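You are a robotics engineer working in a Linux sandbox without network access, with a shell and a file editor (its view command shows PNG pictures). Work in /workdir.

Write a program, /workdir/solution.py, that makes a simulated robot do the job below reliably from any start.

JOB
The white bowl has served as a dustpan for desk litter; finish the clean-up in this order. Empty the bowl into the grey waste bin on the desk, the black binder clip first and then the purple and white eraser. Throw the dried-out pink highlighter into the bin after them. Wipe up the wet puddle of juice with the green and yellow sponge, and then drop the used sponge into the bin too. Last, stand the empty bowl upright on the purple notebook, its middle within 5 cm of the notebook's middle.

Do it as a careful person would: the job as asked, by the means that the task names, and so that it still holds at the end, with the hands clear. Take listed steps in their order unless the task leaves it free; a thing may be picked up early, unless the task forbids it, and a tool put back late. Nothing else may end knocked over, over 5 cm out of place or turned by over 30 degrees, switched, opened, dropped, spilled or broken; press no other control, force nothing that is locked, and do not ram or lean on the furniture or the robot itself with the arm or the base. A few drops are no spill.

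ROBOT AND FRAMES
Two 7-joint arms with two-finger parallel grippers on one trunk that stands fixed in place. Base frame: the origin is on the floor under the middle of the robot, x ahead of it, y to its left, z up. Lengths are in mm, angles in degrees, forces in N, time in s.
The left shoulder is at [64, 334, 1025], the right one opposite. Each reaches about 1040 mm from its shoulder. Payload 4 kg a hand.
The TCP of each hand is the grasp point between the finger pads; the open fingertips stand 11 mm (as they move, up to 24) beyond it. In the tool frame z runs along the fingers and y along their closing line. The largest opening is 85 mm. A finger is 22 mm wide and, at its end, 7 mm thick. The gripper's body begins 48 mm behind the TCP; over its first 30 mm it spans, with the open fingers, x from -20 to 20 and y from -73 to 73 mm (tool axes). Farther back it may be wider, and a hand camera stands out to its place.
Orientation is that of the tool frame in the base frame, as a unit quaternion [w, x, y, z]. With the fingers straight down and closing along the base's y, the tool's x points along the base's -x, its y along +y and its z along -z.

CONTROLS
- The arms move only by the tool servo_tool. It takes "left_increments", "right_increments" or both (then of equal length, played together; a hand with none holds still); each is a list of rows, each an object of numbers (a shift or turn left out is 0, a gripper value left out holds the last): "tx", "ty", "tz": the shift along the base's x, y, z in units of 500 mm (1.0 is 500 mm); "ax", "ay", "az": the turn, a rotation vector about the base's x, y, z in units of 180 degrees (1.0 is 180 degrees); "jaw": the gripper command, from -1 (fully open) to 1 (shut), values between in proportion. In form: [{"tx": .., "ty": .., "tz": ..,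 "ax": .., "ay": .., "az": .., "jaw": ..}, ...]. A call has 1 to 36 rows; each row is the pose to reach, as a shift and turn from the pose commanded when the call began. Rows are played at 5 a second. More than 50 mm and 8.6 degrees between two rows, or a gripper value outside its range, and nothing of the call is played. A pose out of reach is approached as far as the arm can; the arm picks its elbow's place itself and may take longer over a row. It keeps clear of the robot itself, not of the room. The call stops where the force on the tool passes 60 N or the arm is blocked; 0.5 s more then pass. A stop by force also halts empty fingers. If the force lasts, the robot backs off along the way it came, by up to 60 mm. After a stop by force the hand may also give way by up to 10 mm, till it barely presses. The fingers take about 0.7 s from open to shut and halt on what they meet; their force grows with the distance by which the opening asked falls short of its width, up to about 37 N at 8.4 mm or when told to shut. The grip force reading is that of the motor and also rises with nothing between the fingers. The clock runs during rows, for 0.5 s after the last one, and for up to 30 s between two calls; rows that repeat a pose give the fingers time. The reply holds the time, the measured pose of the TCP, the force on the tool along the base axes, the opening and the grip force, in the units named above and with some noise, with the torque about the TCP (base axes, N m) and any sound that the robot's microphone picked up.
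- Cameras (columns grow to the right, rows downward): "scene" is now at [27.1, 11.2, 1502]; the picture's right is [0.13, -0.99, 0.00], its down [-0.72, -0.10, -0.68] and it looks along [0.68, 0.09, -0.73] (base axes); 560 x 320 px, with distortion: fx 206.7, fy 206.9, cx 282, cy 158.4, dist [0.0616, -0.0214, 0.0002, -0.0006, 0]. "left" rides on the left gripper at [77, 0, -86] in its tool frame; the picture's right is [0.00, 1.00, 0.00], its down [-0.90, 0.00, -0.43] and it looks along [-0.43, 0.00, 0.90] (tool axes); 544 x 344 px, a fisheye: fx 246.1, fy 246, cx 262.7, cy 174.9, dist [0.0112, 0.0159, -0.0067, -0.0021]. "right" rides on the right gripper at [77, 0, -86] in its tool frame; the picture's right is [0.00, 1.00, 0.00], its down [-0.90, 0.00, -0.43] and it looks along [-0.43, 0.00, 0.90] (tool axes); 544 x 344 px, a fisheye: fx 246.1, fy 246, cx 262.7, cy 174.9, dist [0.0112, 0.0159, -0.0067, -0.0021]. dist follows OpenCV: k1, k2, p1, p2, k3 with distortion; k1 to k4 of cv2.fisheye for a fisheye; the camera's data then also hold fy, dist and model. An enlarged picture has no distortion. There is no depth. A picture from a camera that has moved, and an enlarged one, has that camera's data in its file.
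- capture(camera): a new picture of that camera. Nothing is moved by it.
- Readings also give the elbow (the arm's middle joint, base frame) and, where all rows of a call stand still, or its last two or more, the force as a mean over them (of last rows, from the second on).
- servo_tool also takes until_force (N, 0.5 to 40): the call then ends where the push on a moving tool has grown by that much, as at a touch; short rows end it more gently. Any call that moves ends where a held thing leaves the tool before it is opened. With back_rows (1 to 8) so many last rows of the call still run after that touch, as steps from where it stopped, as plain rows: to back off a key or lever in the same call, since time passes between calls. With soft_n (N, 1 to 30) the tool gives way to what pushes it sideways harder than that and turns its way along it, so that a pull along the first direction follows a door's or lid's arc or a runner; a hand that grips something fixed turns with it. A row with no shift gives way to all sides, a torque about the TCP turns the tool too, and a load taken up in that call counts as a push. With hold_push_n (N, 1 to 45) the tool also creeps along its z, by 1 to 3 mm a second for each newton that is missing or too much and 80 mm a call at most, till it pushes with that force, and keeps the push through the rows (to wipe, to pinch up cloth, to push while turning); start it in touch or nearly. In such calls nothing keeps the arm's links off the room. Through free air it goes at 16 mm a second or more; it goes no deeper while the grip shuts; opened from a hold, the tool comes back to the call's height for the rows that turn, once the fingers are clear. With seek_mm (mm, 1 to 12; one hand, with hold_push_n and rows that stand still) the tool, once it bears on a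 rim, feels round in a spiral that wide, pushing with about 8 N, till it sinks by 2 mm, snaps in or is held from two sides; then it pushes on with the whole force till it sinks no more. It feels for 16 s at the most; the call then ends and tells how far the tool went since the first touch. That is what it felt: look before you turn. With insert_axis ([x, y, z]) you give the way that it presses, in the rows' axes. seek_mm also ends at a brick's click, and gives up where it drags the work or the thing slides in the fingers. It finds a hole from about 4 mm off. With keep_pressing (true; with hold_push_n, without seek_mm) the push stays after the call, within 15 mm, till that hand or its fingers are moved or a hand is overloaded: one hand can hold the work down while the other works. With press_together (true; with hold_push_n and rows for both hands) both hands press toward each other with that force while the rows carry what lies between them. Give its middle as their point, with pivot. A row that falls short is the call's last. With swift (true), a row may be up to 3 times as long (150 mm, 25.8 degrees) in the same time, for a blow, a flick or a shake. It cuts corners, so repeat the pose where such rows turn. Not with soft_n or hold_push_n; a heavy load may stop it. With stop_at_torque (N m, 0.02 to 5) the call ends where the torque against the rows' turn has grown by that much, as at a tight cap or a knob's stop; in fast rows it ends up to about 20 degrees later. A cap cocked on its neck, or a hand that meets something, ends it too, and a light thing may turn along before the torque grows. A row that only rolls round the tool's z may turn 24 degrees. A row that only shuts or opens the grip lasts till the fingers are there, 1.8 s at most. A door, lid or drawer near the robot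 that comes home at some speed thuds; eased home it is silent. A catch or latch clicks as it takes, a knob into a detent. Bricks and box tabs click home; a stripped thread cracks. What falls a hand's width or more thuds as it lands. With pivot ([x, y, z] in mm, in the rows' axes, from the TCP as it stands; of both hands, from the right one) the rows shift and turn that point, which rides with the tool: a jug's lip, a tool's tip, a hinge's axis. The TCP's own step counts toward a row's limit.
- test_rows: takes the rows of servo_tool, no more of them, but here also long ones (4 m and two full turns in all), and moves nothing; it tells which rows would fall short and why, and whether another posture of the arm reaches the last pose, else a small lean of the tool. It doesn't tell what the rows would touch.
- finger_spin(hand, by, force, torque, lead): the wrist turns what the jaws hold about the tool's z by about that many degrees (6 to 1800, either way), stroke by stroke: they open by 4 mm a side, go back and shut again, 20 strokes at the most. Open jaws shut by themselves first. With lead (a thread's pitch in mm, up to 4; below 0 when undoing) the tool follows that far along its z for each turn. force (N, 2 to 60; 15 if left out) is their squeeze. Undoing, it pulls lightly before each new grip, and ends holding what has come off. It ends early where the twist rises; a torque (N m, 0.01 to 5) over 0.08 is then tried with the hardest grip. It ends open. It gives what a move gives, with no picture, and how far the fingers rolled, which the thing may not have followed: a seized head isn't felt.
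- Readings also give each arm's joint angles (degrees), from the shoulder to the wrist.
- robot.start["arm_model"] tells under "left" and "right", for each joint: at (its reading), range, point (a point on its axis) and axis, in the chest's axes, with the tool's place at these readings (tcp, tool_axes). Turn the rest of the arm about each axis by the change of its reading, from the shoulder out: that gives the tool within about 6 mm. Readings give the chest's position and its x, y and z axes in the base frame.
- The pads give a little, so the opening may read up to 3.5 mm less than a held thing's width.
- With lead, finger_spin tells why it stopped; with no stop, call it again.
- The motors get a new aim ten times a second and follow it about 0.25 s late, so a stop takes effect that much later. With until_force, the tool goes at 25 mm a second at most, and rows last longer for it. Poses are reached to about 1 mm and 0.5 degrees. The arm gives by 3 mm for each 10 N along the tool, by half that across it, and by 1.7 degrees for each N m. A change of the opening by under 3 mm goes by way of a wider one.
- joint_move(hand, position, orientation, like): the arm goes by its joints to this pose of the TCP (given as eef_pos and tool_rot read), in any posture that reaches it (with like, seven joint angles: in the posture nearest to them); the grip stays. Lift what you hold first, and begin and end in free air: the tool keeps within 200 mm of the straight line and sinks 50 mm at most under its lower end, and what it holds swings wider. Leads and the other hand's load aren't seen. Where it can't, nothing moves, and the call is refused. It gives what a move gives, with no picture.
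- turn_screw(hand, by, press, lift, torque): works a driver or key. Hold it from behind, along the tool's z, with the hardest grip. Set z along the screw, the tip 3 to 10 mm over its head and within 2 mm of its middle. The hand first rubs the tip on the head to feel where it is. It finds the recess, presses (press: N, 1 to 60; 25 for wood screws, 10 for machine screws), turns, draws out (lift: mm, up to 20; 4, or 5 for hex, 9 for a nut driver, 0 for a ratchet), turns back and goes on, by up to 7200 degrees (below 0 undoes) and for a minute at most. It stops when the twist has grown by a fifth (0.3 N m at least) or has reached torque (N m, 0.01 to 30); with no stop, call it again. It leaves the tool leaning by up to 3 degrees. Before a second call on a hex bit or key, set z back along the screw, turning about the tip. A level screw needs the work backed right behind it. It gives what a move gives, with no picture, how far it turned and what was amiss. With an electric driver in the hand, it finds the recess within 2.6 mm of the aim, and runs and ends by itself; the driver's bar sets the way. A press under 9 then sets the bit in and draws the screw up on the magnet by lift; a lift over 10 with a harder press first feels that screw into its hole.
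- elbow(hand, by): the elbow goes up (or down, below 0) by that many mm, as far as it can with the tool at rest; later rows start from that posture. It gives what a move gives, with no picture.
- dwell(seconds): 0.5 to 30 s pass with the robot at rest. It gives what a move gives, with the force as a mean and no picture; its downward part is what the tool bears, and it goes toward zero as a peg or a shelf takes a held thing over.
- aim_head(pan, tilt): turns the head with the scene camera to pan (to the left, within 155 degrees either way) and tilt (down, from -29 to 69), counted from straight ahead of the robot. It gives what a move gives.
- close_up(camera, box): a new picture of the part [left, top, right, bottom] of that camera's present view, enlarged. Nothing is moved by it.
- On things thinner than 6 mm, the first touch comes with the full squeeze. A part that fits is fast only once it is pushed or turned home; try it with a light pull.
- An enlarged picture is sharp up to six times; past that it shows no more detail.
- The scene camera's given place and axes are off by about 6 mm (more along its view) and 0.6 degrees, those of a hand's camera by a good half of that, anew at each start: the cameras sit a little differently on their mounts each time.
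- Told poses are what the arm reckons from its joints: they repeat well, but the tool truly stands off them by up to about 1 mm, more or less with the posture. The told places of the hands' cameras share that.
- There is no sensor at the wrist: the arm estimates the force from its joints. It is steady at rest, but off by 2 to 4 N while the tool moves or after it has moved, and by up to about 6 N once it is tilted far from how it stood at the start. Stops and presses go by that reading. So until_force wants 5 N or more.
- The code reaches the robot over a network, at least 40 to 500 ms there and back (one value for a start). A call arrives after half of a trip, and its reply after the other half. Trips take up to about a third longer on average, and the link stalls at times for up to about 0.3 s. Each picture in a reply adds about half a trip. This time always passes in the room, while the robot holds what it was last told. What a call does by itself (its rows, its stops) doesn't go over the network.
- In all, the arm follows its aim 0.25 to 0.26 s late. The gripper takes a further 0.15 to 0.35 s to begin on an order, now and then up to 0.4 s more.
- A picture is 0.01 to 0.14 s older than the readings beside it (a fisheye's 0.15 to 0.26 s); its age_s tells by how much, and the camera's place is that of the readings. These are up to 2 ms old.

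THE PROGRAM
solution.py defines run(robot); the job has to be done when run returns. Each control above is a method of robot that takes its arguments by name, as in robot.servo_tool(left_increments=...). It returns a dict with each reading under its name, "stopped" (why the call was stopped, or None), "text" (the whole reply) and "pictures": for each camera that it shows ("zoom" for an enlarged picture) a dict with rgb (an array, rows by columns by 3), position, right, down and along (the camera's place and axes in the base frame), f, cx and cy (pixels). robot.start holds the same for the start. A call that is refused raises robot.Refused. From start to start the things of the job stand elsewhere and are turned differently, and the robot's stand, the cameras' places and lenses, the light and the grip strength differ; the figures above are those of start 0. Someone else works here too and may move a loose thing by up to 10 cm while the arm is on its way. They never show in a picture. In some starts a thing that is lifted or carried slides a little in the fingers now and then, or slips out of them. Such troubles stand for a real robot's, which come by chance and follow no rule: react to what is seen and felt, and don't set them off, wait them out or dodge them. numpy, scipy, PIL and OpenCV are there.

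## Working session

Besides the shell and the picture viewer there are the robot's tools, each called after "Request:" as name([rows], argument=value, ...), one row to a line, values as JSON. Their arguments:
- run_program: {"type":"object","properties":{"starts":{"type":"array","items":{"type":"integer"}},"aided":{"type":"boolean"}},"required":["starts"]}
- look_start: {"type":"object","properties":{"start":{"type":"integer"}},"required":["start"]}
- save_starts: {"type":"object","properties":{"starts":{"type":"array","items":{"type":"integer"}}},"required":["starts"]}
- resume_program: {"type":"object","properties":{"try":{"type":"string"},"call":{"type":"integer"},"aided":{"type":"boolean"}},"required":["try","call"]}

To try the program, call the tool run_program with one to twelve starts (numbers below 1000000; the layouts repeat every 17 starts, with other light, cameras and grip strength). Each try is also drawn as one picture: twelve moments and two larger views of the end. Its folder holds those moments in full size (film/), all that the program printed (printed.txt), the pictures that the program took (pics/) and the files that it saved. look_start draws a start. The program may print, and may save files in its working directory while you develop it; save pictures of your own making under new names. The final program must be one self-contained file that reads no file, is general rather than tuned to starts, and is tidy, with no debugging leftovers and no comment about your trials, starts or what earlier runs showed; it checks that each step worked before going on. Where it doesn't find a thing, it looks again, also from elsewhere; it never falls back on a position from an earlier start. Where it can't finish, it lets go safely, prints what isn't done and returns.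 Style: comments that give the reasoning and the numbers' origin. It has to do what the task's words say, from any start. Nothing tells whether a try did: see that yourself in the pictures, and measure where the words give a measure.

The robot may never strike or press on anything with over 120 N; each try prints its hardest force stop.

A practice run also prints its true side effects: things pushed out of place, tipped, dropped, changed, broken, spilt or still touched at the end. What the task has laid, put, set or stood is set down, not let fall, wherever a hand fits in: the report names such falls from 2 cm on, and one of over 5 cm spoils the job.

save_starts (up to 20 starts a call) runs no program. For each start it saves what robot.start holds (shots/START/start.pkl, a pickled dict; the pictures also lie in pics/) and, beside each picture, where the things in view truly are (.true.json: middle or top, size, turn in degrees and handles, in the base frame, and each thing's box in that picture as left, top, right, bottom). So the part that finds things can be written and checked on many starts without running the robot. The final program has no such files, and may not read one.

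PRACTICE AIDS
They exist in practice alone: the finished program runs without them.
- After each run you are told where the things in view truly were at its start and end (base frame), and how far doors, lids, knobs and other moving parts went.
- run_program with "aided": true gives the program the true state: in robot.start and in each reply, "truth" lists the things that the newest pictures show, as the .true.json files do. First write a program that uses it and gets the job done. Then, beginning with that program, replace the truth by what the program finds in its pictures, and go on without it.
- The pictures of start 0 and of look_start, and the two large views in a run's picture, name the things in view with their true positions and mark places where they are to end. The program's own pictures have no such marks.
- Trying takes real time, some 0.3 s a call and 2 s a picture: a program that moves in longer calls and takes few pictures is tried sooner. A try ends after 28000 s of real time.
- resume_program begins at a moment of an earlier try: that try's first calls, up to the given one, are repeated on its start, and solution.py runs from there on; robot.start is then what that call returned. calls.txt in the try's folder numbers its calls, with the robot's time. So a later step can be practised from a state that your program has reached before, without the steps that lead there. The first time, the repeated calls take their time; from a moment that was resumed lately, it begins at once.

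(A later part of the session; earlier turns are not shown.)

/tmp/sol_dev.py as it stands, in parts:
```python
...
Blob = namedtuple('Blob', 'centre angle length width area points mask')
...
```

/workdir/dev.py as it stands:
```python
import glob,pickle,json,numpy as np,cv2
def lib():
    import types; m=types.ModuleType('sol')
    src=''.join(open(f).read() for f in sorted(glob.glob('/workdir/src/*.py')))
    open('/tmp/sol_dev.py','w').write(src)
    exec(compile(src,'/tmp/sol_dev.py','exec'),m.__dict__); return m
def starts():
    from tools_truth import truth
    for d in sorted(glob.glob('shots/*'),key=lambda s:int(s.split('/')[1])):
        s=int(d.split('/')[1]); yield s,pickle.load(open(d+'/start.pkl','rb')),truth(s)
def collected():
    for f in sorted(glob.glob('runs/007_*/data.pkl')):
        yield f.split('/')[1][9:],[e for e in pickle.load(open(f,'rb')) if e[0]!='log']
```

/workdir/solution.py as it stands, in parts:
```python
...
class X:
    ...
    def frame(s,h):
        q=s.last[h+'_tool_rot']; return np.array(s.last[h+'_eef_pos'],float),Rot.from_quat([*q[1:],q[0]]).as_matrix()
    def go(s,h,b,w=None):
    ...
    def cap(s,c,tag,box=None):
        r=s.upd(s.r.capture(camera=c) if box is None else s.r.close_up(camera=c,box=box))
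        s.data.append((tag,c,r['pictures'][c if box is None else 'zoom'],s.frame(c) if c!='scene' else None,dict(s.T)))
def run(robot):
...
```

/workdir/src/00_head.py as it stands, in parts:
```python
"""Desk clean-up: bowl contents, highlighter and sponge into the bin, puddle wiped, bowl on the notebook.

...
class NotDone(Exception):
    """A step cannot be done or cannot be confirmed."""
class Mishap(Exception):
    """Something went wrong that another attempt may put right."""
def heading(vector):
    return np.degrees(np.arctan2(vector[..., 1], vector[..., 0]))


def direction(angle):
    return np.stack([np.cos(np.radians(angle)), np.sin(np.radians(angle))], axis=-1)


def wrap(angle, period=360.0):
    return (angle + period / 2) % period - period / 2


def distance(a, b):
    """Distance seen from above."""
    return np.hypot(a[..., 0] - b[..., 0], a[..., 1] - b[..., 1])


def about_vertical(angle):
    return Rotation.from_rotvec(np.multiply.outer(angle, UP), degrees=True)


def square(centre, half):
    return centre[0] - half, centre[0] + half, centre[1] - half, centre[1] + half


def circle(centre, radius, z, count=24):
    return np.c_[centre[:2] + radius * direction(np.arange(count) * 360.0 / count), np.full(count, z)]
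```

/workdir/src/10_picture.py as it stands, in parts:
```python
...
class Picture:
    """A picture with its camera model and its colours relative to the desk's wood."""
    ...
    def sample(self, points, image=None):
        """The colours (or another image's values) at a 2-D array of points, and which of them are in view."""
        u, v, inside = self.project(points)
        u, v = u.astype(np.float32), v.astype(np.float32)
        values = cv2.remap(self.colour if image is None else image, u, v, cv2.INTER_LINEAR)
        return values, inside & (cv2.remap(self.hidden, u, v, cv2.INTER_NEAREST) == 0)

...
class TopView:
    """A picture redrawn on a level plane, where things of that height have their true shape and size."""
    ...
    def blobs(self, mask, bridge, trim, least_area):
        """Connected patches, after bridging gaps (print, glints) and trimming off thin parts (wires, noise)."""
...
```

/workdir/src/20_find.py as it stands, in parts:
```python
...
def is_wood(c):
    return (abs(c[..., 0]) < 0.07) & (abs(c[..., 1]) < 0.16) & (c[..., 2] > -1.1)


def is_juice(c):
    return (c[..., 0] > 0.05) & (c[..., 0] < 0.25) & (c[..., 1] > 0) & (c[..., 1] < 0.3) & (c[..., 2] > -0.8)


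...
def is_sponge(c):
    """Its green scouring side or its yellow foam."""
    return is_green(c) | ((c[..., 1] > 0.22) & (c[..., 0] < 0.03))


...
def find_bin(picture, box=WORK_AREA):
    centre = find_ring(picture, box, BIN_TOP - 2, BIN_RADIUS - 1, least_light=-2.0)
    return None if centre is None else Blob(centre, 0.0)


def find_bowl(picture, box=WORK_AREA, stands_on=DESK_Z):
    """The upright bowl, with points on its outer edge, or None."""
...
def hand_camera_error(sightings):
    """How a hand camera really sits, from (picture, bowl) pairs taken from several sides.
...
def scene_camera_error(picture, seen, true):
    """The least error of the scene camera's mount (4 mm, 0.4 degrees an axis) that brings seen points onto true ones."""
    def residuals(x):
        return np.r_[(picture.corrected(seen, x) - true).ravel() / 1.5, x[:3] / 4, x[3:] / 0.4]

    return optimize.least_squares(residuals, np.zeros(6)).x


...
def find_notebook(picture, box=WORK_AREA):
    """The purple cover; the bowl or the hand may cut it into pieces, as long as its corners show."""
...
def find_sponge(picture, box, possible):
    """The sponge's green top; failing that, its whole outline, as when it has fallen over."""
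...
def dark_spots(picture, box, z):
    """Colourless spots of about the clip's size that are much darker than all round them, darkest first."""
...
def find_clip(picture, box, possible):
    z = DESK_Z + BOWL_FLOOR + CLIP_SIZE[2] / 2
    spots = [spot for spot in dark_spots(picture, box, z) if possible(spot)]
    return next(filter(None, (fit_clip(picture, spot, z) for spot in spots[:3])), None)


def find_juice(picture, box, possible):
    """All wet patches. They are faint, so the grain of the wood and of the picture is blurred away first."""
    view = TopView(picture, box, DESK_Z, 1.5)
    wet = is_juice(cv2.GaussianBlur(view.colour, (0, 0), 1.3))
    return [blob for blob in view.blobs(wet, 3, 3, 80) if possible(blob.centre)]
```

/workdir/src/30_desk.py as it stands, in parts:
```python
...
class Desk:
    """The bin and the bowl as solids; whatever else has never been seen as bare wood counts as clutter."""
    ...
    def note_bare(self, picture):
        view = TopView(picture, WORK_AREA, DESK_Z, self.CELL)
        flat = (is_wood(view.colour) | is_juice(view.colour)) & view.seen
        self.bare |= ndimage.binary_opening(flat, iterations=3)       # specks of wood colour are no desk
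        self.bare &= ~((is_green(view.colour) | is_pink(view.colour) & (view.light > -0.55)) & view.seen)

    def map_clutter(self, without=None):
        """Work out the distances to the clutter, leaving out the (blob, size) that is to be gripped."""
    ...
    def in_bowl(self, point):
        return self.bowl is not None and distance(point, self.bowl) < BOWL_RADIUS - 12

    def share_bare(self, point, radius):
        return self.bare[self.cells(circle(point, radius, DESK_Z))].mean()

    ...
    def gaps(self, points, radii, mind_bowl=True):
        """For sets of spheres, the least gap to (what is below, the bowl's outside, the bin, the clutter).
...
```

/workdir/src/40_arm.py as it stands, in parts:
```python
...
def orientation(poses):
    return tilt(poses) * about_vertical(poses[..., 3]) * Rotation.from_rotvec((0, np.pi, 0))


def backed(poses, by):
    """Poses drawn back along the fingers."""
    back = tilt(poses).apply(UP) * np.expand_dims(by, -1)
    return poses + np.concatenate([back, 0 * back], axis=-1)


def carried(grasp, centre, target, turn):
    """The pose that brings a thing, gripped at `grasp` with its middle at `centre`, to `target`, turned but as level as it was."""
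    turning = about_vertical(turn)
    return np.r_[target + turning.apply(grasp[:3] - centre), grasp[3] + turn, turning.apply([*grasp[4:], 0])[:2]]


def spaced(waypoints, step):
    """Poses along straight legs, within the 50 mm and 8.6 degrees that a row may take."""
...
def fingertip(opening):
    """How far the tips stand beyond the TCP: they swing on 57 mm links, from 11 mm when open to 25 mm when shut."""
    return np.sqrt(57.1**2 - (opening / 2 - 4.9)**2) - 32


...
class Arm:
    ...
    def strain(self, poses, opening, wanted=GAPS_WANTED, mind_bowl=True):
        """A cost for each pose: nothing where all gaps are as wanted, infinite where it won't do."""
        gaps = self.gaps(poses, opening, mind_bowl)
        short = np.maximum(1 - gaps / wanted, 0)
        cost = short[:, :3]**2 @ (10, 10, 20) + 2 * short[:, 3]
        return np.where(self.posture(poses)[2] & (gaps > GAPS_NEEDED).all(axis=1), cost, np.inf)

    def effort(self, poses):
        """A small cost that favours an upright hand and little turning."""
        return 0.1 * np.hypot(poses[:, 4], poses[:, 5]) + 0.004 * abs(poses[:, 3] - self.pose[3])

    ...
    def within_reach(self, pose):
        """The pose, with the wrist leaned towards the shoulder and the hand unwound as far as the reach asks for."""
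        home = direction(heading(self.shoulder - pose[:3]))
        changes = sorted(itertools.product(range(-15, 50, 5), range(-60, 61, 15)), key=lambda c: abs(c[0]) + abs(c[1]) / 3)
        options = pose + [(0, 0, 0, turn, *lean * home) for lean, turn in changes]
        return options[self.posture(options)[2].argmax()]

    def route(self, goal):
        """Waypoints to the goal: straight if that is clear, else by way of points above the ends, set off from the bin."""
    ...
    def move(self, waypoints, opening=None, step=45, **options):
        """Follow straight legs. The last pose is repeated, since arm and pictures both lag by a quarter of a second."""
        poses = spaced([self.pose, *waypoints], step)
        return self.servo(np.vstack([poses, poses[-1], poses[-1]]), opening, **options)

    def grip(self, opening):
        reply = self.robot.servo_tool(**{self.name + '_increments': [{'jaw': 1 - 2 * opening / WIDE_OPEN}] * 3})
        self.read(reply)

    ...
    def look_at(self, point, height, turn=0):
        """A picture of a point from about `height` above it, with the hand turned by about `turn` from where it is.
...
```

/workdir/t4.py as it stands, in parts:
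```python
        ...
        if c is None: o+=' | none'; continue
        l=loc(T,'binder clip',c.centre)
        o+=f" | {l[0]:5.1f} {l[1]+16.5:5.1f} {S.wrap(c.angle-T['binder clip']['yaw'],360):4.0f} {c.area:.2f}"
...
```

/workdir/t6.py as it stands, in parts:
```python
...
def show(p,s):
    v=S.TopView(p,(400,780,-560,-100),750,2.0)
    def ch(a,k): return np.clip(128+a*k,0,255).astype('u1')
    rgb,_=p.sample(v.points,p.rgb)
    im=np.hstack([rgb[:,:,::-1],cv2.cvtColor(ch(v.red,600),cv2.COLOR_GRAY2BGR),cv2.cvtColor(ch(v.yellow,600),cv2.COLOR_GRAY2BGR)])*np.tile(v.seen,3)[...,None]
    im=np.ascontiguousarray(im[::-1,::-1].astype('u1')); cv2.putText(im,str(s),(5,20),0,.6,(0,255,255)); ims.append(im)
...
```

```bash
cd /workdir; cat > src/50_job.py <<'E'

# ---------------------------------------------------------------- the job

# All litter is gripped across its second size. opening: on the way down; squeeze: what the fingers are then told
# (the sponge gets about 6 N); slides: places along it that may be gripped; tips: heights of the fingertips over
# what it lies on, the best first (the sponge's stay high, so that they don't scrape the desk in wiping).
Thing = namedtuple('Thing', 'name size find colour opening squeeze slides tips')
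CLIP = Thing('binder clip', CLIP_SIZE, find_clip, None, 42, 0, (0,), np.arange(3, 14, 1.5))
ERASER = Thing('eraser', ERASER_SIZE, find_eraser, is_purple, 38, 0, (-8, 0, 8), np.arange(2.5, 17, 1.5))
HIGHLIGHTER = Thing('highlighter', HIGHLIGHTER_SIZE, find_highlighter, is_pink, 32, 0, range(-36, 37, 12), (3, 4.5, 6, 7.5))
SPONGE = Thing('sponge', SPONGE_SIZE, find_sponge, is_sponge, 82, 43, (0,), (12, 15))
BOWL = Thing('bowl', None, None, None, 36, 0, None, None)
# What a hand holds: its pose, the thing's middle and heading, and the opening, all at the grip; corners in the tool frame.
Held = namedtuple('Held', 'thing grasp centre angle width corners')

NOTEBOOK_TOP = DESK_Z + NOTEBOOK_SIZE[2]
# Out of the other arm's way and out of the scene camera's view of the desk; the left one keeps off the shelf.
PARKED = {'left': np.array([380.0, 400, 1170, 60, 0, 0]), 'right': np.array([300.0, -620, 1150, -140, 0, 0])}
# Points on each arm's side of the desk whose views, some 400 mm across, together cover it.
LOOKOUTS = {'left': ((480, 400), (640, 400), (500, -150)), 'right': ((500, -200), (680, -120), (500, -520), (680, -420), (400, 0))}
ATTEMPTS = 5


def first(found):
    return next(filter(None, found), None)


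class Job:
    def __init__(self, robot):
        self.robot, self.desk = robot, Desk()
        self.left, self.right = Arm(robot, 'left', self.desk), Arm(robot, 'right', self.desk)
        self.scene_error = np.zeros(6)
        self.sighted = {}               # the last sighting of each thing that has not been touched since
        self.notebook = None
        self.wet = np.empty((0, 2))     # points of the puddle that have not been seen dry

    # -- keeping track

    def scene(self):
        return Picture(self.robot.capture(camera='scene')['pictures']['scene'], self.scene_error)

    def update(self, picture, accuracy):
        """Follow the bin and the bowl, which someone may move; a shift within the picture's accuracy is none."""
        for name, find in (('bin', find_bin), ('bowl', find_bowl)):
            place = getattr(self.desk, name)
            seen = place is not None and find(picture, square(place, 130))
            if seen and distance(seen.centre, place) > accuracy:
                setattr(self.desk, name, seen.centre)
        return picture

    def watch(self):
        return self.update(self.scene(), 8)

    def views(self, arm, near):
        """Pictures from one place after another, beginning where the thing is most likely to be."""
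        yield self.update(arm.look_at(np.r_[near[:2], DESK_Z], 430), 4)
        yield self.watch()
        for spot in LOOKOUTS[arm.name]:
            yield self.update(arm.look_at(np.r_[spot, DESK_Z], 430, turn=90), 4)

    def locate(self, thing, picture, box=WORK_AREA):
        if thing is BOWL:
            raised = self.notebook and find_bowl(picture, square(self.notebook.centre, 90), NOTEBOOK_TOP)
            return raised or find_bowl(picture, box)
        if thing is CLIP:       # the desk holds other small black things, so it has to lie where bare wood was
            return find_clip(picture, box, lambda spot: self.desk.in_bowl(spot) or self.desk.share_bare(spot, 10) > 0.9)
        return thing.find(picture, box, self.desk.holds)

    def search(self, arm, thing):
        near = self.desk.bowl if thing is BOWL and self.desk.bowl is not None else arm.pose
        seen = self.sighted.pop(thing.name, None) or first(self.locate(thing, picture) for picture in self.views(arm, near))
        if seen is None:
            raise NotDone('the %s is nowhere to be seen' % thing.name)
        return seen

    def look_into_bin(self, turn=0):
        """From 240 mm over the rim, which then fits the picture; the whole bottom shows from there."""
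        return self.update(self.right.look_at(np.r_[self.desk.bin, BIN_TOP - 60], 300, turn), 0)

    def survey(self):
        """Find the bin and the bowl, and use them to learn how the right hand's and the scene's cameras sit."""
        def heads():
            for pan in (0, -20, 20):
                self.robot.aim_head(pan=pan, tilt=50)
                yield self.scene()

        waste_bin = first(map(find_bin, itertools.chain(heads(), (arm.picture() for arm in (self.left, self.right)))))
        if waste_bin is None:
            raise NotDone('the bin is nowhere to be seen')
        self.desk.bin = waste_bin.centre
        self.left.go(PARKED['left'])
        self.sighted[BOWL.name] = find_bowl(self.right.picture()) or find_bowl(self.scene())
        self.desk.bowl = self.search(self.right, BOWL).centre
        # Four quarter turns over the bowl, with the fingertips 45 mm over the bin's rim.
        bearing = heading(self.desk.bowl - self.right.shoulder[:2])
        yaws = bearing - np.array([45, 135, 225, 315])
        pictures = []
        for yaw in sorted(yaws, key=lambda yaw: abs(yaw - self.right.pose[3])):
            self.right.go(self.right.within_reach(np.r_[self.desk.bowl, BIN_TOP + 56, yaw, 0, 0]))
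            pictures.append(self.update(self.right.picture(), 0))
        sightings = [(picture, find_bowl(picture, square(self.desk.bowl, 30))) for picture in pictures]
        error, misfit = hand_camera_error(sightings) if all(bowl for _, bowl in sightings) else (None, np.inf)
        if misfit > 1.2:        # it is about 0.4 mm for a bowl that stays put
            self.desk.bowl = None
            raise Mishap('the bowl did not stay in its place')
        self.right.mount_error = error
        pictures = [Picture(picture.data, error) for picture in pictures]
        self.update(pictures[-1], 0)
        for thing in (CLIP, HIGHLIGHTER, SPONGE):
            self.sighted[thing.name] = first(self.locate(thing, picture) for picture in reversed(pictures))
        self.wet = self.puddle_in(pictures)
        scene = self.scene()
        self.look_into_bin()
        pairs = [(np.r_[seen.centre, z], true) for seen, z, true in
                 ((find_bin(scene), BIN_TOP - 2, self.desk.bin), (find_bowl(scene), DESK_Z + BOWL_HEIGHT - 2, self.desk.bowl))
                 if seen and distance(seen.centre, true) < 35]
        if pairs:
            self.scene_error = scene_camera_error(scene, *map(np.array, zip(*pairs)))
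        self.notebook = find_notebook(Picture(scene.data, self.scene_error))

    def puddle_in(self, pictures):
        """The points of the largest wet patch in any of the pictures."""
        patches = [patch for picture in pictures for patch in find_juice(picture, WORK_AREA, self.desk.holds) if patch.area > 1000]
        return max(patches, key=lambda patch: patch.area).points if patches else np.empty((0, 2))

    # -- picking up

    def best_grasp(self, arm, poses, cost, thing):
        """The cheapest of the poses, with the open hand judged all the way down from the hover; None if none will do."""
        wanted = np.r_[GAPS_WANTED]
        cost = cost + arm.effort(poses) + np.max(
            [arm.strain(backed(poses, by), thing.opening, wanted, mind_bowl=thing is not BOWL) for by in (0, 30, 65, HOVER)], axis=0)
        return poses[cost.argmin()] if np.isfinite(cost.min()) else None

    def middle_of(self, thing, seen):
        if thing is BOWL:
            return np.r_[seen.centre, seen.points[0, 2] + 2 - BOWL_HEIGHT]        # the middle of its foot
        return np.r_[seen.centre, DESK_Z + BOWL_FLOOR * self.desk.in_bowl(seen.centre) + thing.size[2] / 2]

    def plan_pinch(self, thing, seen):
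        """A grip across a thing, leaning and sliding along it as far as its neighbours ask for."""
        arm, middle = self.right, self.middle_of(thing, seen)
        self.desk.map_clutter(without=(seen, thing.size))
        choices = np.array([(slide, tips, yaw, *lean) for slide, tips, yaw, lean in
                            itertools.product(thing.slides, thing.tips, arm.yaws(seen.angle, 180), LEANS)])
        poses = np.c_[middle + choices[:, :1] * np.r_[direction(seen.angle), 0], choices[:, 2:]]
        poses = backed(poses, fingertip(thing.size[1]) - thing.size[2] / 2 + choices[:, 1])
        return self.best_grasp(arm, poses, 0.04 * abs(choices[:, 0]) + 0.7 * (choices[:, 1] - thing.tips[0]), thing)

    def plan_rim_grip(self, thing, seen):
        """A grip on the bowl's wall: tips 24 mm under the rim, fingers leaning out by the wall's 12 degrees."""
        arm, middle = self.left, self.middle_of(thing, seen)
        self.desk.bowl = seen.centre
        self.desk.map_clutter()
        choices = np.array([(side, along, yaw) for side in range(0, 360, 15) for along in (-24, -12, 0, 12, 24)
                            for yaw in arm.yaws(side + 90, 180)])
        out, round_the_rim = direction(choices[:, 0]), direction(choices[:, 0] + 90)
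        poses = np.c_[middle[:2] + 68 * out, np.full(len(out), middle[2] + BOWL_HEIGHT - 24),
                      choices[:, 2], 12 * out + choices[:, 1:2] * round_the_rim]
        # Of equal sides, the one towards the shoulder leaves most reach for lifting the bowl over the bin.
        return self.best_grasp(arm, backed(poses, fingertip(10)), 0.01 * distance(poses, arm.shoulder), thing)

    def approach(self, arm, thing):
        """Hover over a thing until it is seen to be where it was expected; returns that sighting, its picture and the grasp."""
        plan = self.plan_rim_grip if thing is BOWL else self.plan_pinch
        seen, picture = self.search(arm, thing), None
        for _ in range(5):
            grasp = plan(thing, seen)
            if grasp is None:
                self.sighted[thing.name] = seen
                self.make_room(thing)
            hover = backed(grasp, HOVER)
            if picture is None or not np.allclose(arm.pose, hover, atol=10):
                arm.go(hover, thing.opening)
            if picture is not None:
                return seen, picture, grasp
            self.watch()
            picture = self.update(arm.picture(), 0)
            expected, seen = seen, self.locate(thing, picture, square(seen.centre, 120))
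            if seen is None:
                raise Mishap('the %s is not where it was' % thing.name)
            if distance(seen.centre, expected.centre) > 15 or abs(wrap(seen.angle - expected.angle, 180)) > 20:
                picture = None
        raise Mishap('the %s does not stay in its place' % thing.name)

    def make_room(self, thing):
        """Once the bowl is empty, the left hand may take it up early and wait with it low over the notebook."""
        if thing in (CLIP, ERASER, BOWL) or self.desk.bowl is None:
            raise Mishap('there is no room for the hand at the %s' % thing.name)
        self.attempt(self.left, BOWL, self.hold_over_notebook)
        raise Mishap('the bowl was in the way')

    def pick_up(self, arm, thing):
        if thing is BOWL:
            self.right.go(PARKED['right'])
        seen, picture, grasp = self.approach(arm, thing)
        arm.move([backed(grasp, 70), grasp], step=10, until_force=GUARD)
        if np.linalg.norm(arm.pose[:3] - grasp[:3]) > 5:
            raise Mishap('the fingers met something above the %s' % thing.name)
        arm.grip(thing.squeeze)
        middle = self.middle_of(thing, seen)
        if thing is BOWL:
            corners = np.vstack([circle(middle, radius, middle[2] + height, 12) for radius, height in BOWL_OUTSIDE[[0, 2, 5]]])
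        else:
            corners = middle + about_vertical(seen.angle).apply(np.array(list(itertools.product((-1, 0, 1), (-1, 1), (-1, 1)))) * thing.size / 2)
        arm.held = Held(thing, grasp, middle, seen.angle, arm.opening, orientation(grasp).inv().apply(corners - grasp[:3]))
        self.check_grip(arm)
        if thing is BOWL:
            self.desk.bowl = None
        rider = thing is CLIP and self.locate(ERASER, picture, square(seen.centre, 120))
        if rider and distance(rider.centre, seen.centre) < 45:
            self.shed(rider)
        else:
            arm.move([backed(grasp, HOVER) if thing is not BOWL else grasp + (0, 0, 60, 0, 0, 0)], step=25)
        self.check_grip(arm)

    def holding(self, arm):
        """Whether the thing is still in the hand. Shut fingers tell; the sponge, too soft for that, has to be seen."""
        if arm.held and arm.held.thing is SPONGE:
            patch = np.array([[(x, y, 0) for y in range(-12, 13, 4)] for x in range(-30, 31, 4)], float)
            colours, seen = arm.picture().sample(arm.pose[:3] + patch @ orientation(arm.pose).inv().as_matrix())
            return (is_sponge(colours) & seen).mean() > 0.3
        return arm.held is not None and arm.opening > 1.5

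    def check_grip(self, arm):
        if not self.holding(arm):
            raise Mishap('the %s is not in the hand' % arm.held.thing.name)

    def shed(self, eraser):
        """Lift the clip from under the eraser, which lies on its wire handles and would ride along to the bin.

        Leaning the hand by 40 degrees towards the handles, or across them, lets it slide off into the bowl. The lift
        matches the 40 mm long handles' dip. The side is chosen that keeps the hand clearest of the bowl and the bin.
        """
        arm = self.right
        held = arm.held
        handles = held.angle + 180 * (direction(held.angle) @ (eraser.centre - held.centre[:2]) < 0)
        arm.held = None         # the clip itself lies on the bowl, so it is left out of the gaps
        sides = np.array(SIDES)
        paths = np.array([[held.grasp + (*-shift * direction(handles + side) * part, lift * part, 0, *42 * direction(handles + side) * part)
                           for part in (0.35, 0.7, 1.0)] for side in sides for shift in (0, 8) for lift in (32, 42)])
        cost = arm.strain(paths.reshape(-1, 6), held.width).reshape(-1, 3).max(axis=1) + np.repeat(0.02 * abs(sides), 4)
        arm.held = held
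        path = paths[cost.argmin()]
        arm.move([*path, path[-1], path[-1]], step=10)
        arm.move([path[-1] + (0, 0, 30, 0, 0, 0), backed(held.grasp, HOVER)], step=20)
        self.check_grip(arm)
        # On the handles it would be half as far from the camera, and so look far too large to be found.
        self.sighted[ERASER.name] = self.locate(ERASER, self.update(arm.picture(), 0), square(held.centre, 120))
        if self.sighted[ERASER.name] is None:
            self.put_back(arm)
            raise Mishap('the eraser was not seen to stay behind')

    def put_back(self, arm):
        """Set the held thing down where it was taken from, and draw back."""
        grasp, thing = arm.held.grasp, arm.held.thing
        arm.move(arm.route(grasp + (0, 0, 70, 0, 0, 0)))
        arm.move([grasp], step=5, until_force=GUARD)
        arm.held = None
        arm.grip(thing.opening)
        arm.move([backed(arm.pose, HOVER)], step=25)

    # -- what is done with a thing in the hand

    def in_bin(self, thing, picture):
        box = square(self.desk.bin, BIN_FOOT_RADIUS)
        if thing is CLIP:
            return any(distance(spot, self.desk.bin) < BIN_FOOT_RADIUS for spot in dark_spots(picture, box, DESK_Z + 12))
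        view = TopView(picture, box, DESK_Z + 12, 1.5)
        return bool(view.blobs(thing.colour(view.colour) & (distance(view.points, self.desk.bin) < BIN_FOOT_RADIUS + 10), 3, 2, 150))

    def throw_away(self):
        arm = self.right
        held = arm.held
        self.watch()
        self.look_into_bin()
        poses = np.array([(*self.desk.bin, BIN_TOP + above, yaw, *lean) for above in range(30, 100, 15)
                          for yaw in arm.pose[3] + np.arange(-60, 61, 30) for lean in LEANS])
        poses[:, :2] -= orientation(poses).apply(held.corners.mean(axis=0))[:, :2]
        cost = arm.strain(poses, WIDE_OPEN) + arm.effort(poses) + 0.05 * poses[:, 2]
        if not np.isfinite(cost.min()):
            raise NotDone('the bin is out of reach')
        arm.go(poses[cost.argmin()])
        self.check_grip(arm)
        arm.held = None
        arm.grip(WIDE_OPEN)
        if not any(self.in_bin(held.thing, self.look_into_bin(turn)) for turn in (0, 90)):
            raise Mishap('the %s is not to be seen in the bin' % held.thing.name)

    def plan_lanes(self):
        """Poses at the ends of lanes that cover the wet points, in the direction that is clearest and shortest.

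        The sponge goes broadside, pushed by a finger, and laps over the puddle's edge and over the last lane.
        """
        arm, best = self.right, (np.inf, None)
        held = arm.held
        self.desk.map_clutter(without=(Blob(held.centre[:2], held.angle), SPONGE_SIZE))
        for angle, lap in itertools.product(arm.yaws(held.grasp[3], 15), (18, 8)):
            turn = angle - held.grasp[3]
            across, along = direction(held.angle + turn), direction(held.angle + turn + 90)
            u, v = self.wet @ along, self.wet @ across
            spare = max(np.ptp(v) / 2 + lap - SPONGE_SIZE[0] / 2, 0)
            lanes = (v.min() + v.max()) / 2 + np.linspace(-spare, spare, int(np.ceil(spare / 25)) + 1)
            ends = (u.min() + 12 - lap, u.max() - 12 + lap)
            spots = [lane * across + end * along for k, lane in enumerate(lanes) for end in ends[::(-1)**k]]
            poses = np.array([carried(held.grasp, held.centre, np.r_[spot, held.centre[2]], turn) for spot in spots])
            way = spaced([poses[0] + (0, 0, 60, 0, 0, 0), *poses], 20) + (0, 0, GAPS_WANTED[0], 0, 0, 0)
            cost = arm.strain(way, held.width).max() + 0.02 * len(way) + arm.effort(poses)[0] - 0.1 * lap
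            best = min(best, (cost, poses), key=lambda option: option[0])
        return best[1]

    def check_puddle(self, turn):
        """Keep of the wet points those that are not seen as dry wood, and add whatever juice shows round them."""
        middle = self.wet.mean(axis=0)
        picture = self.update(self.right.look_at(np.r_[middle, DESK_Z], 330, turn), 0)
        colours, seen = picture.sample(np.c_[self.wet, np.full(len(self.wet), DESK_Z)][None], cv2.GaussianBlur(picture.colour, (0, 0), 1.5))
        unsure = self.wet[~(seen & (is_wood(colours) | is_juice(colours)))[0]]
        patches = find_juice(picture, square(middle, 130), lambda spot: self.desk.share_bare(spot, 10) > 0.9)
        self.wet = np.vstack([unsure] + [patch.points for patch in patches])
        return len(self.wet) * 1.5**2 > 60      # less is a drop

    def wipe(self):
        arm = self.right
        if not len(self.wet):
            self.wet = next(filter(len, (self.puddle_in([picture]) for picture in self.views(arm, arm.pose))), self.wet)
        if not len(self.wet):
            raise NotDone('the puddle is nowhere to be seen')
        self.check_puddle(0)
        for round_ in range(5):
            self.watch()
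            poses = self.plan_lanes()
            if poses is None:
                self.make_room(SPONGE)
            arm.go(poses[0] + (0, 0, 45, 0, 0, 0))
            if arm.move([poses[0] - (0, 0, 8, 0, 0, 0)], step=5, until_force=5):
                raise Mishap('the sponge did not touch the desk')
            # There and back again, at 60 mm a second and with a light push.
            for pose in [*poses[1:], *poses[-2::-1]]:
                if not arm.move([np.r_[pose[:2], arm.pose[2], pose[3:]]], step=12, hold_push_n=5):
                    raise Mishap('the wiping was stopped')
            arm.move([arm.pose + (0, 0, 80, 0, 0, 0)], step=25)
            self.check_grip(arm)
            if not self.check_puddle(90 * (round_ % 2)):
                return
        raise NotDone('some juice is left')

    def hold_over_notebook(self):
        """Bring the bowl to 50 mm over the notebook's middle; returns the pose that would stand it there."""
        arm = self.left
        held, pose = arm.held, None
        for _ in range(4):
            seen = find_notebook(self.watch()) or find_notebook(arm.picture())
            if pose is not None and (seen is None or distance(seen.centre, self.notebook.centre) < 15):
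                return pose
            self.notebook = seen or self.notebook or first(map(find_notebook, self.views(arm, np.array(LOOKOUTS['left'][0]))))
            if self.notebook is None:
                raise NotDone('the notebook is nowhere to be seen')
            poses = np.array([carried(held.grasp, held.centre, np.r_[self.notebook.centre, NOTEBOOK_TOP], turn)
                              for turn in range(-240, 241, 15)])
            self.desk.clutter_distance[:] = 100      # the notebook itself is all that lies under bowl and hand
            # The hand comes from the robot's side if it can: beyond the notebook stand a shelf and a bottle.
            cost = (np.max([arm.strain(poses + (0, 0, up, 0, 0, 0), held.thing.opening) for up in (0, 50, 120)], axis=0)
                    + arm.effort(poses) + 0.04 * poses[:, 0])
            if not np.isfinite(cost.min()):
                raise NotDone('the notebook is out of reach')
            pose = poses[cost.argmin()]
            arm.go(pose + (0, 0, 50, 0, 0, 0))
            self.check_grip(arm)
        raise Mishap('the notebook does not stay in its place')

    def stand_bowl(self):
        arm = self.left
        pose = self.hold_over_notebook()
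        # The bowl droops in the fingers and so lands up to 15 mm early; a stop above that may be noise and is tried again.
        for _ in range(3):
            if arm.move([pose - (0, 0, 12, 0, 0, 0)], step=3, until_force=5):
                raise Mishap('the bowl did not touch the notebook')
            if arm.pose[2] < pose[2] + 15:
                break
        arm.held = None
        arm.grip(BOWL.opening)
        arm.move([backed(arm.pose, HOVER)], step=20)
        for turn in (0, 90):
            picture = arm.look_at(np.r_[self.notebook.centre, NOTEBOOK_TOP], 400, turn)
            notebook = find_notebook(picture)
            self.notebook = notebook or self.notebook
            self.sighted[BOWL.name] = bowl = self.locate(BOWL, picture)
            if bowl and notebook and distance(bowl.centre, notebook.centre) < 35:       # 50 are allowed
                return
        raise Mishap('the bowl is not seen upright on the middle of the notebook')

    # -- the order of things

    def attempt(self, arm, thing, use):
        """Get hold of a thing and use it; after a miss, a slip or a surprise, look for it anew and begin again."""
        for _ in range(ATTEMPTS):
            try:
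                if thing and not arm.held:
                    self.pick_up(arm, thing)
                return use()
            except Mishap as mishap:
                reason = str(mishap)
                print('Trying again:', reason)
            fell = arm.held and not self.holding(arm)
            if fell:
                arm.held = None
            if arm.pose[2] < DESK_Z + HOVER:
                arm.move([backed(arm.pose, HOVER)], thing.opening if thing and not arm.held else None, step=20)
            if fell and use == self.throw_away and self.in_bin(thing, self.look_into_bin()):
                return None
        raise NotDone(reason)

    def steps(self):
        return [('find the bin and the bowl', self.right, None, self.survey),
                ('put the binder clip into the bin', self.right, CLIP, self.throw_away),
                ('put the eraser into the bin', self.right, ERASER, self.throw_away),
                ('throw the highlighter into the bin', self.right, HIGHLIGHTER, self.throw_away),
                ('wipe up the juice', self.right, SPONGE, self.wipe),
                ('drop the sponge into the bin', self.right, SPONGE, self.throw_away),
                ('stand the bowl on the notebook', self.left, BOWL, self.stand_bowl)]

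    def clear_hands(self):
        for arm in (self.right, self.left):
            try:
                if self.holding(arm):
                    self.put_back(arm)
                arm.held = None
                if self.desk.bin is not None:
                    arm.go(PARKED[arm.name])
            except (Mishap, self.robot.Refused) as trouble:
                print('The %s arm stays where it is: %s' % (arm.name, trouble))


def run(robot):
    job = Job(robot)
    to_do = job.steps()
    try:
        while to_do:
            job.attempt(*to_do[0][1:])
            print('Done:', to_do.pop(0)[0])
    except (NotDone, Mishap, robot.Refused) as trouble:
        print('Giving up: %s. Not done: %s.' % (trouble, '; '.join(step[0] for step in to_do)))
    job.clear_hands()
E
cat > devtail.py <<'E'


# ================================================================ development only
import pickle as _pickle, traceback as _tb, time as _time
SIDES = _SIDES if '_SIDES' in globals() else (-90, -45, 0, 45, 90)
_LOG = []
_PICS = []
def _f(a):
    return '[' + ' '.join('%.0f' % x if abs(x) > 20 else '%.1f' % x for x in np.ravel(a)) + ']'
class _Proxy:
    def __init__(s, r):
        s.r = r; s.start = r.start; s.Refused = r.Refused; s.n = 0; s.clock = 0; s.T = {}
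    def __getattr__(s, k):
        fn = getattr(s.r, k)
        def call(**kw):
            r = fn(**kw); s.n += 1
            for t in r.get('truth', []): s.T[t['name']] = t
            who = '<'.join(f.name for f in _tb.extract_stack()[-2:-8:-1] if f.name not in ('attempt', 'run', '_run', '<genexpr>', '<module>', '_call'))
            if k == 'capture':
                _PICS.append((s.n, kw['camera'], who, r['pictures'][kw['camera']], dict(s.T) if 'truth' in r else None))
                _LOG.append('%3d pic#%d %s %s' % (s.n, len(_PICS) - 1, kw['camera'], who))
            else:
                s.clock = r.get('clock', s.clock)
                h = kw.get('hand') or ('left' if 'left_increments' in kw else 'right')
                extra = [l for l in r['text'].split('\n') if not l.startswith(('left_', 'right_', 'chest', 'head', 'clock', 'left joints', 'right joints'))]
                _LOG.append('%3d t%.0f %s %s n%d %s pos%s w%.1f f%.0f F%s q%s e%s %s' % (s.n, s.clock, h[0], who, len(kw.get(h + '_increments', [])), {a: b for a, b in kw.items() if 'incr' not in a and a != 'hand'} or '',
                    _f(r[h + '_eef_pos']), r[h + '_gripper_width'], r[h + '_finger_force'], _f(r[h + '_contact_force']), _f(r[h + '_joint angles']), _f(r[h + '_elbow']), (' | '.join(extra))[:300]))
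            return r
        return call
def _spy(cls, name, show):
    old = getattr(cls, name)
    def _call(self, *a, **k):
        r = old(self, *a, **k)
        try: _LOG.append('      %s: %s' % (name, show(self, r, *a, **k)))
        except Exception as e: _LOG.append('      %s: log error %r' % (name, e))
        return r
    setattr(cls, name, _call)
def _blob(b): return None if b is None else '%s a%.0f %s' % (_f(b.centre), b.angle, '' if b.length is None else '%.0fx%.0f' % (b.length, b.width))
_spy(Job, 'locate', lambda s, r, t, *a: '%s %s' % (t.name, _blob(r)))
_spy(Job, 'update', lambda s, r, *a: 'bin %s bowl %s' % (_f(s.desk.bin), None if s.desk.bowl is None else _f(s.desk.bowl)))
_spy(Job, 'best_grasp', lambda s, r, arm, p, c, t: None if r is None else '%s gaps %s' % (_f(r), _f(np.min([arm.gaps(backed(r, b)[None], t.opening, t is not BOWL)[0] for b in (0, 30, 65, 100)], axis=0))))
_spy(Job, 'in_bin', lambda s, r, t, p: '%s %s' % (t.name, r))
_spy(Job, 'check_puddle', lambda s, r, t: 'wet %.0f' % (len(s.wet) * 2.25))
_spy(Job, 'plan_lanes', lambda s, r: None if r is None else ' '.join(map(_f, r)))
_spy(Job, 'survey', lambda s, r: 'err %s scene %s book %s wet %d' % (_f(s.right.mount_error), _f(s.scene_error), _blob(s.notebook), len(s.wet) * 2.25))
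_spy(Arm, 'route', lambda s, r, g: '%s gaps %s' % (' '.join(map(_f, r)), _f(s.gaps(spaced([s.pose, *r], 20), max(s.opening, 40)).min(axis=0))))
_run, _print = run, print
def print(*a):
    _LOG.append('>>> ' + ' '.join(map(str, a)))
    if not str(a[0]).startswith('Done'): _print(*a)
def run(robot):
    p = _Proxy(robot); t = _time.process_time()
    try:
        _run(p)
    except Exception:
        _LOG.append(_tb.format_exc()); _print(_tb.format_exc()[-700:])
    _print('steps done', sum(l.startswith('>>> Done') for l in _LOG), 'clock', p.clock, 'cpu %.0f' % (_time.process_time() - t))
    open('log.txt', 'w').write('\n'.join(_LOG) + '\n'); _pickle.dump(_PICS, open('pics.pkl', 'wb'))
E
cat > build.sh <<'E'
#!/bin/bash
cd /workdir
if [ "$1" = final ]; then cat src/*.py > solution.py; else cat src/*.py devtail.py > solution.py; fi
python3 -c "import solution" && wc -l solution.py
E
chmod +x build.sh; ./build.sh
```

```text
1189 solution.py
```

```bash
cd /workdir; wc -l src/*.py; cat > t8.py <<'E'
from dev import *
import time,types
S=lib(); S.SIDES=(-90,-45,0,45,90); np.set_printoptions(precision=0,suppress=True,linewidth=220)
def f(a): return None if a is None else ' '.join('%.0f'%x for x in a)
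for s,st,T in starts():
    if s>16: break
    J=S.Job(types.SimpleNamespace(start=st)); d=J.desk
    d.bin=np.array(T['waste bin']['centre'][:2]); d.bowl=np.array(T['cereal bowl']['centre'][:2])
    for c in('left','right','scene'): d.note_bare(S.Picture(st['pictures'][c]))
    o=f'{s} pose {f(J.left.pose[3:])} {f(J.right.pose[3:])}'
    J.right.pose[3]=-180
    t=T['binder clip']; clip=S.Blob(np.array(t['centre'][:2])-15*S.direction(t['yaw']+90),t['yaw']+90)
    t=T.get('highlighter'); hl=S.Blob(np.array(t['centre'][:2]),t['yaw'])
    sp=S.find_sponge(S.Picture(st['pictures']['right']),S.WORK_AREA,lambda p:True)
    er=S.Blob(d.bowl+3,clip.angle+90)
    bw=S.Blob(d.bowl,0.,points=np.array([[0,0,816.]]))
    print(o)
    for th,b in((S.CLIP,clip),(S.ERASER,er),(S.HIGHLIGHTER,hl),(S.SPONGE,sp),(S.BOWL,bw)):
        if b is None: continue
        t0=time.time(); arm=J.left if th is S.BOWL else J.right
        g=(J.plan_rim_grip if th is S.BOWL else J.plan_pinch)(th,b)
        if g is None: print('   ',th.name,None); continue
        gaps=np.min([arm.gaps(S.backed(g,k)[None],th.opening,th is not S.BOWL)[0] for k in(0,30,65,100)],axis=0)
        if th in (S.ERASER,) and gaps[2]>20: continue
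        print('   ',th.name[:6],f(np.r_[g[:2]-b.centre,g[2:]]),'| gaps',f(gaps),'%.1fs'%(time.time()-t0))
E
python3 t8.py
```

```text
   71 src/00_head.py
  114 src/10_picture.py
  230 src/20_find.py
   68 src/30_desk.py
  205 src/40_arm.py
  443 src/50_job.py
 1131 total
0 pose -0 0 0 -0 0 0
    binder 5 -3 787 -192 12 -7 | gaps 3 inf 59 34 0.1s
    highli 0 0 778 -270 0 0 | gaps 4 14 68 -8 0.5s
    sponge 0 0 781 -240 0 0 | gaps 19 210 377 -8 0.0s
    bowl -63 37 819 60 -10 6 | gaps 40 inf 35 83 0.0s
1 pose 0 0 0 0 0 0
    binder -2 -1 789 -264 -6 -4 | gaps 3 inf 230 54 0.1s
    highli 0 0 778 -270 0 0 | gaps 4 122 54 12 0.5s
    sponge 0 0 781 -262 0 0 | gaps 19 77 290 -8 0.0s
    bowl -19 71 819 15 -3 12 | gaps 40 inf 76 111 0.0s
2 pose -0 0 0 -0 0 -0
    binder -1 2 789 -180 -3 6 | gaps 3 inf 75 60 0.1s
    highli -20 -13 778 -146 0 0 | gaps 4 30 24 54 0.5s
    sponge 0 0 781 -209 0 0 | gaps 19 174 331 28 0.0s
    bowl -37 63 819 30 -6 10 | gaps 40 inf 34 90 0.0s
3 pose 0 0 0 -0 -0 0
    binder -2 -1 789 -269 -6 -4 | gaps 3 inf 97 45 0.1s
    highli 0 0 778 -270 0 0 | gaps 4 34 85 56 0.5s
    sponge 0 0 781 -94 0 0 | gaps 19 65 312 28 0.0s
    bowl -52 52 819 45 -8 8 | gaps 40 inf 32 83 0.0s
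4 pose -0 0 0 0 -0 0
    binder 2 1 789 -270 6 3 | gaps 3 inf 76 29 0.1s
    highli 13 -1 779 -174 4 -6 | gaps 2 13 25 17 0.5s
    sponge 0 0 781 -270 0 0 | gaps 19 41 233 -12 0.0s
    bowl -63 37 819 60 -10 6 | gaps 40 inf 44 79 0.0s
5 pose -0 0 0 0 0 0
    binder 2 1 789 -99 6 3 | gaps 3 inf 24 29 0.1s
    highli 0 0 778 -270 0 0 | gaps 4 31 60 -8 0.5s
    sponge 0 0 781 -198 0 0 | gaps 19 121 330 28 0.0s
    bowl -52 52 819 45 -8 8 | gaps 40 inf 24 80 0.0s
6 pose -0 0 0 0 0 0
    binder 1 2 789 -244 4 6 | gaps 3 inf 82 28 0.1s
    highli 0 0 778 -91 0 0 | gaps 4 16 118 135 0.5s
    sponge 0 0 781 -198 0 0 | gaps 19 219 421 165 0.0s
    bowl -63 37 819 60 -10 6 | gaps 40 inf 39 83 0.0s
7 pose 0 0 0 0 0 0
    binder -1 2 789 -211 -3 6 | gaps 2 inf 28 36 0.1s
    highli 3 0 779 -270 7 0 | gaps 3 12 88 -4 0.5s
    sponge -2 3 781 -148 -7 12 | gaps 7 160 308 4 0.0s
    bowl -63 37 819 60 -10 6 | gaps 40 inf 33 77 0.0s
8 pose 0 0 0 0 0 0
    binder -2 -1 789 -93 -6 -4 | gaps 3 inf 51 48 0.1s
    highli 0 0 778 -253 0 0 | gaps 4 25 113 12 0.5s
    sponge 0 0 781 -192 0 0 | gaps 19 86 308 103 0.0s
    bowl -52 52 819 45 -8 8 | gaps 40 inf 28 82 0.0s
9 pose -0 -0 0 0 0 -0
    binder -1 2 789 -187 -3 6 | gaps 3 inf 34 50 0.1s
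    highli 0 -44 779 -270 -0 -22 | gaps 3 9 204 4 0.5s
    sponge 2 1 781 -102 6 3 | gaps 14 33 177 9 0.0s
    bowl -71 19 819 75 -12 3 | gaps 40 inf 44 22 0.0s
10 pose 0 0 0 0 0 0
    binder 2 -1 789 -171 6 -4 | gaps 3 inf 113 38 0.1s
    highli 0 36 778 -270 0 0 | gaps 4 25 82 12 0.5s
    sponge 0 0 781 -270 0 0 | gaps 19 150 370 -4 0.0s
    bowl -52 52 819 45 -8 8 | gaps 40 inf 28 82 0.0s
11 pose 0 0 -0 -0 0 0
    binder 2 1 789 -270 6 3 | gaps 3 inf 76 27 0.1s
    highli 38 -8 779 -193 7 0 | gaps 4 9 21 25 0.5s
    sponge -2 1 781 -116 -6 3 | gaps 13 38 237 -4 0.0s
    bowl -63 37 819 60 -10 6 | gaps 40 inf 44 28 0.0s
12 pose 0 0 0 -0 0 0
    binder 1 -2 789 -173 4 -6 | gaps 3 inf 108 41 0.1s
    highli 3 -36 779 -270 7 0 | gaps 3 7 142 6 0.5s
    sponge 0 0 781 -93 0 0 | gaps 19 65 303 -12 0.0s
    bowl -63 37 819 60 -10 6 | gaps 40 inf 41 83 0.0s
13 pose 0 0 0 0 0 0
    binder 2 1 789 -270 6 3 | gaps 3 inf 126 28 0.1s
    highli -38 -7 779 -169 -7 0 | gaps 4 9 41 70 0.5s
    sponge 0 0 781 -107 0 0 | gaps 19 155 426 -9 0.0s
    bowl -52 52 819 45 -8 8 | gaps 40 inf 44 12 0.0s
14 pose 0 -0 -0 0 0 0
    binder 2 -1 789 -145 6 -4 | gaps 3 inf 60 35 0.1s
    highli 0 36 778 -270 0 0 | gaps 4 25 38 12 0.5s
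    sponge 0 0 781 -210 0 0 | gaps 19 243 422 28 0.0s
    bowl -52 52 819 45 -8 8 | gaps 40 inf 25 80 0.0s
15 pose 0 0 0 -0 0 0
    binder 2 1 789 -269 6 3 | gaps 3 inf 59 29 0.1s
    highli 0 -48 779 -270 -0 -30 | gaps 3 8 207 32 0.5s
    sponge 0 0 781 -189 0 0 | gaps 19 232 384 -11 0.0s
    bowl -71 19 819 75 -12 3 | gaps 40 inf 42 82 0.0s
16 pose -0 0 0 -0 -0 0
    binder -2 -1 789 -263 -6 -4 | gaps 3 inf 107 38 0.1s
    highli 12 -1 778 -185 0 0 | gaps 4 25 28 33 0.5s
    sponge 0 0 781 -146 0 0 | gaps 19 222 432 -9 0.0s
    bowl -52 52 819 45 -8 8 | gaps 40 inf 33 75 0.0s
```

Request:
run_program(starts=[0,2], aided=true)

```text
start 0: the program ran to its end; ended at 96 s after 49 calls; force stops 0; side effects: sponge was laid on the spill, not wiped over it; picture: runs/009_start0/film.png
truly, at the start (base frame, mm): binder clip middle [494.0, -123.0, 766.0], turned -102.0 degrees; waste bin middle [525.0, 100.0, 885.0], turned -90.0 degrees; eraser middle [506.0, -130.0, 770.0], turned -103.0 degrees; highlighter middle [640.0, -130.0, 758.0], turned -90.0 degrees; sponge middle [476.0, -508.0, 766.0]; cereal bowl middle [494.0, -128.0, 784.0], turned 168.0 degrees; notebook middle [550.0, 412.0, 756.0], turned 160.0 degrees
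truly, at the end (base frame, mm): binder clip middle [542.0, 134.0, 762.0], turned -103.0 degrees; waste bin middle [525.0, 100.0, 885.0], turned -90.0 degrees; eraser middle [492.0, -128.0, 764.0], turned -101.0 degrees; highlighter middle [640.0, -130.0, 758.0], turned -90.0 degrees; sponge middle [476.0, -508.0, 766.0]; cereal bowl middle [493.0, -127.0, 784.0], turned 168.0 degrees; notebook middle [550.0, 412.0, 756.0], turned 160.0 degrees; left tempo fader middle [452.0, -808.0, 791.0], slid to 18.0 (shut 0.0, open 36.0); left play key middle [435.0, -832.0, 787.0], slid to -0.0 (shut 0.0, open 2.0)
truly, parts that move: tape stop key slides from 0 (shut) to 2 (open) mm: -0 at the start, -0 to -0 on the way, -0 at the end; tape rewind key slides from 0 (shut) to 2 (open) mm: -0 at the start, -0 to -0 on the way, -0 at the end; tape play key slides from 0 (shut) to 2 (open) mm: -0 at the start, -0 to -0 on the way, -0 at the end; speed switch slides from 0 (shut) to 30 (open) mm: 0 at the start, 0 to 0 on the way, 0 at the end; tape recorder lid turns from 0 (shut) to 100 (open) degrees: -0 at the start, -0 to -0 on the way, -0 at the end; tape record key slides from 0 (shut) to 2 (open) mm: -0 at the start, -0 to -0 on the way, -0 at the end; platter turns from 0 (shut) to 360 (open) degrees: -0 at the start, -0 to -0 on the way, -0 at the end; record player start key slides from 0 (shut) to 2 (open) mm: -0 at the start, -0 to -0 on the way, -0 at the end
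Trying again: the binder clip is not to be seen in the bin
Giving up: the binder clip is nowhere to be seen. Not done: put the binder clip into the bin; put the eraser into the bin; throw the highlighter into the bin; wipe up the juice; drop the sponge into the bin; stand the bowl on the notebook.
steps done 1 clock 96.0 cpu 8

start 2: the program ran to its end; ended at 115 s after 62 calls; force stops 0; side effects: sponge was laid on the spill, not wiped over it; picture: runs/009_start2/film.png
truly, at the start (base frame, mm): binder clip middle [462.0, -244.0, 766.0], turned 90.0 degrees; waste bin middle [525.0, 50.0, 885.0], turned -90.0 degrees; eraser middle [450.0, -239.0, 770.0], turned 89.0 degrees; highlighter middle [606.0, -138.0, 758.0], turned 34.0 degrees; sponge middle [608.0, -564.0, 766.0]; cereal bowl middle [462.0, -239.0, 784.0], turned 0.0 degrees; notebook middle [517.0, 408.0, 756.0], turned -128.0 degrees
truly, at the end (base frame, mm): binder clip middle [478.0, 38.0, 762.0], turned 6.0 degrees; waste bin middle [525.0, 50.0, 885.0], turned -90.0 degrees; eraser middle [463.0, -243.0, 764.0], turned 60.0 degrees; highlighter middle [606.0, -138.0, 758.0], turned 34.0 degrees; sponge middle [608.0, -564.0, 766.0]; cereal bowl middle [465.0, -245.0, 784.0], turned -3.0 degrees; notebook middle [517.0, 408.0, 756.0], turned -128.0 degrees
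truly, parts that move: tape stop key slides from 0 (shut) to 2 (open) mm: -0 at the start, -0 to -0 on the way, -0 at the end; tape rewind key slides from 0 (shut) to 2 (open) mm: -0 at the start, -0 to -0 on the way, -0 at the end; speed switch slides from 0 (shut) to 30 (open) mm: 0 at the start, 0 to 0 on the way, 0 at the end; tape record key slides from 0 (shut) to 2 (open) mm: -0 at the start, -0 to -0 on the way, -0 at the end; tape play key slides from 0 (shut) to 2 (open) mm: -0 at the start, -0 to -0 on the way, -0 at the end; record player start key slides from 0 (shut) to 2 (open) mm: -0 at the start, -0 to -0 on the way, -0 at the end; platter turns from 0 (shut) to 360 (open) degrees: -0 at the start, -0 to -0 on the way, -0 at the end; tape recorder lid turns from 0 (shut) to 100 (open) degrees: -0 at the start, -0 to -0 on the way, -0 at the end
Trying again: the binder clip is not in the hand
Trying again: the binder clip is not to be seen in the bin
Trying again: there is no room for the hand at the binder clip
Trying again: there is no room for the hand at the binder clip
Trying again: there is no room for the hand at the binder clip
Giving up: there is no room for the hand at the binder clip. Not done: put the binder clip into the bin; put the eraser into the bin; throw the highlighter into the bin; wipe up the juice; drop the sponge into the bin; stand the bowl on the notebook.
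steps done 1 clock 114.7 cpu 10
```

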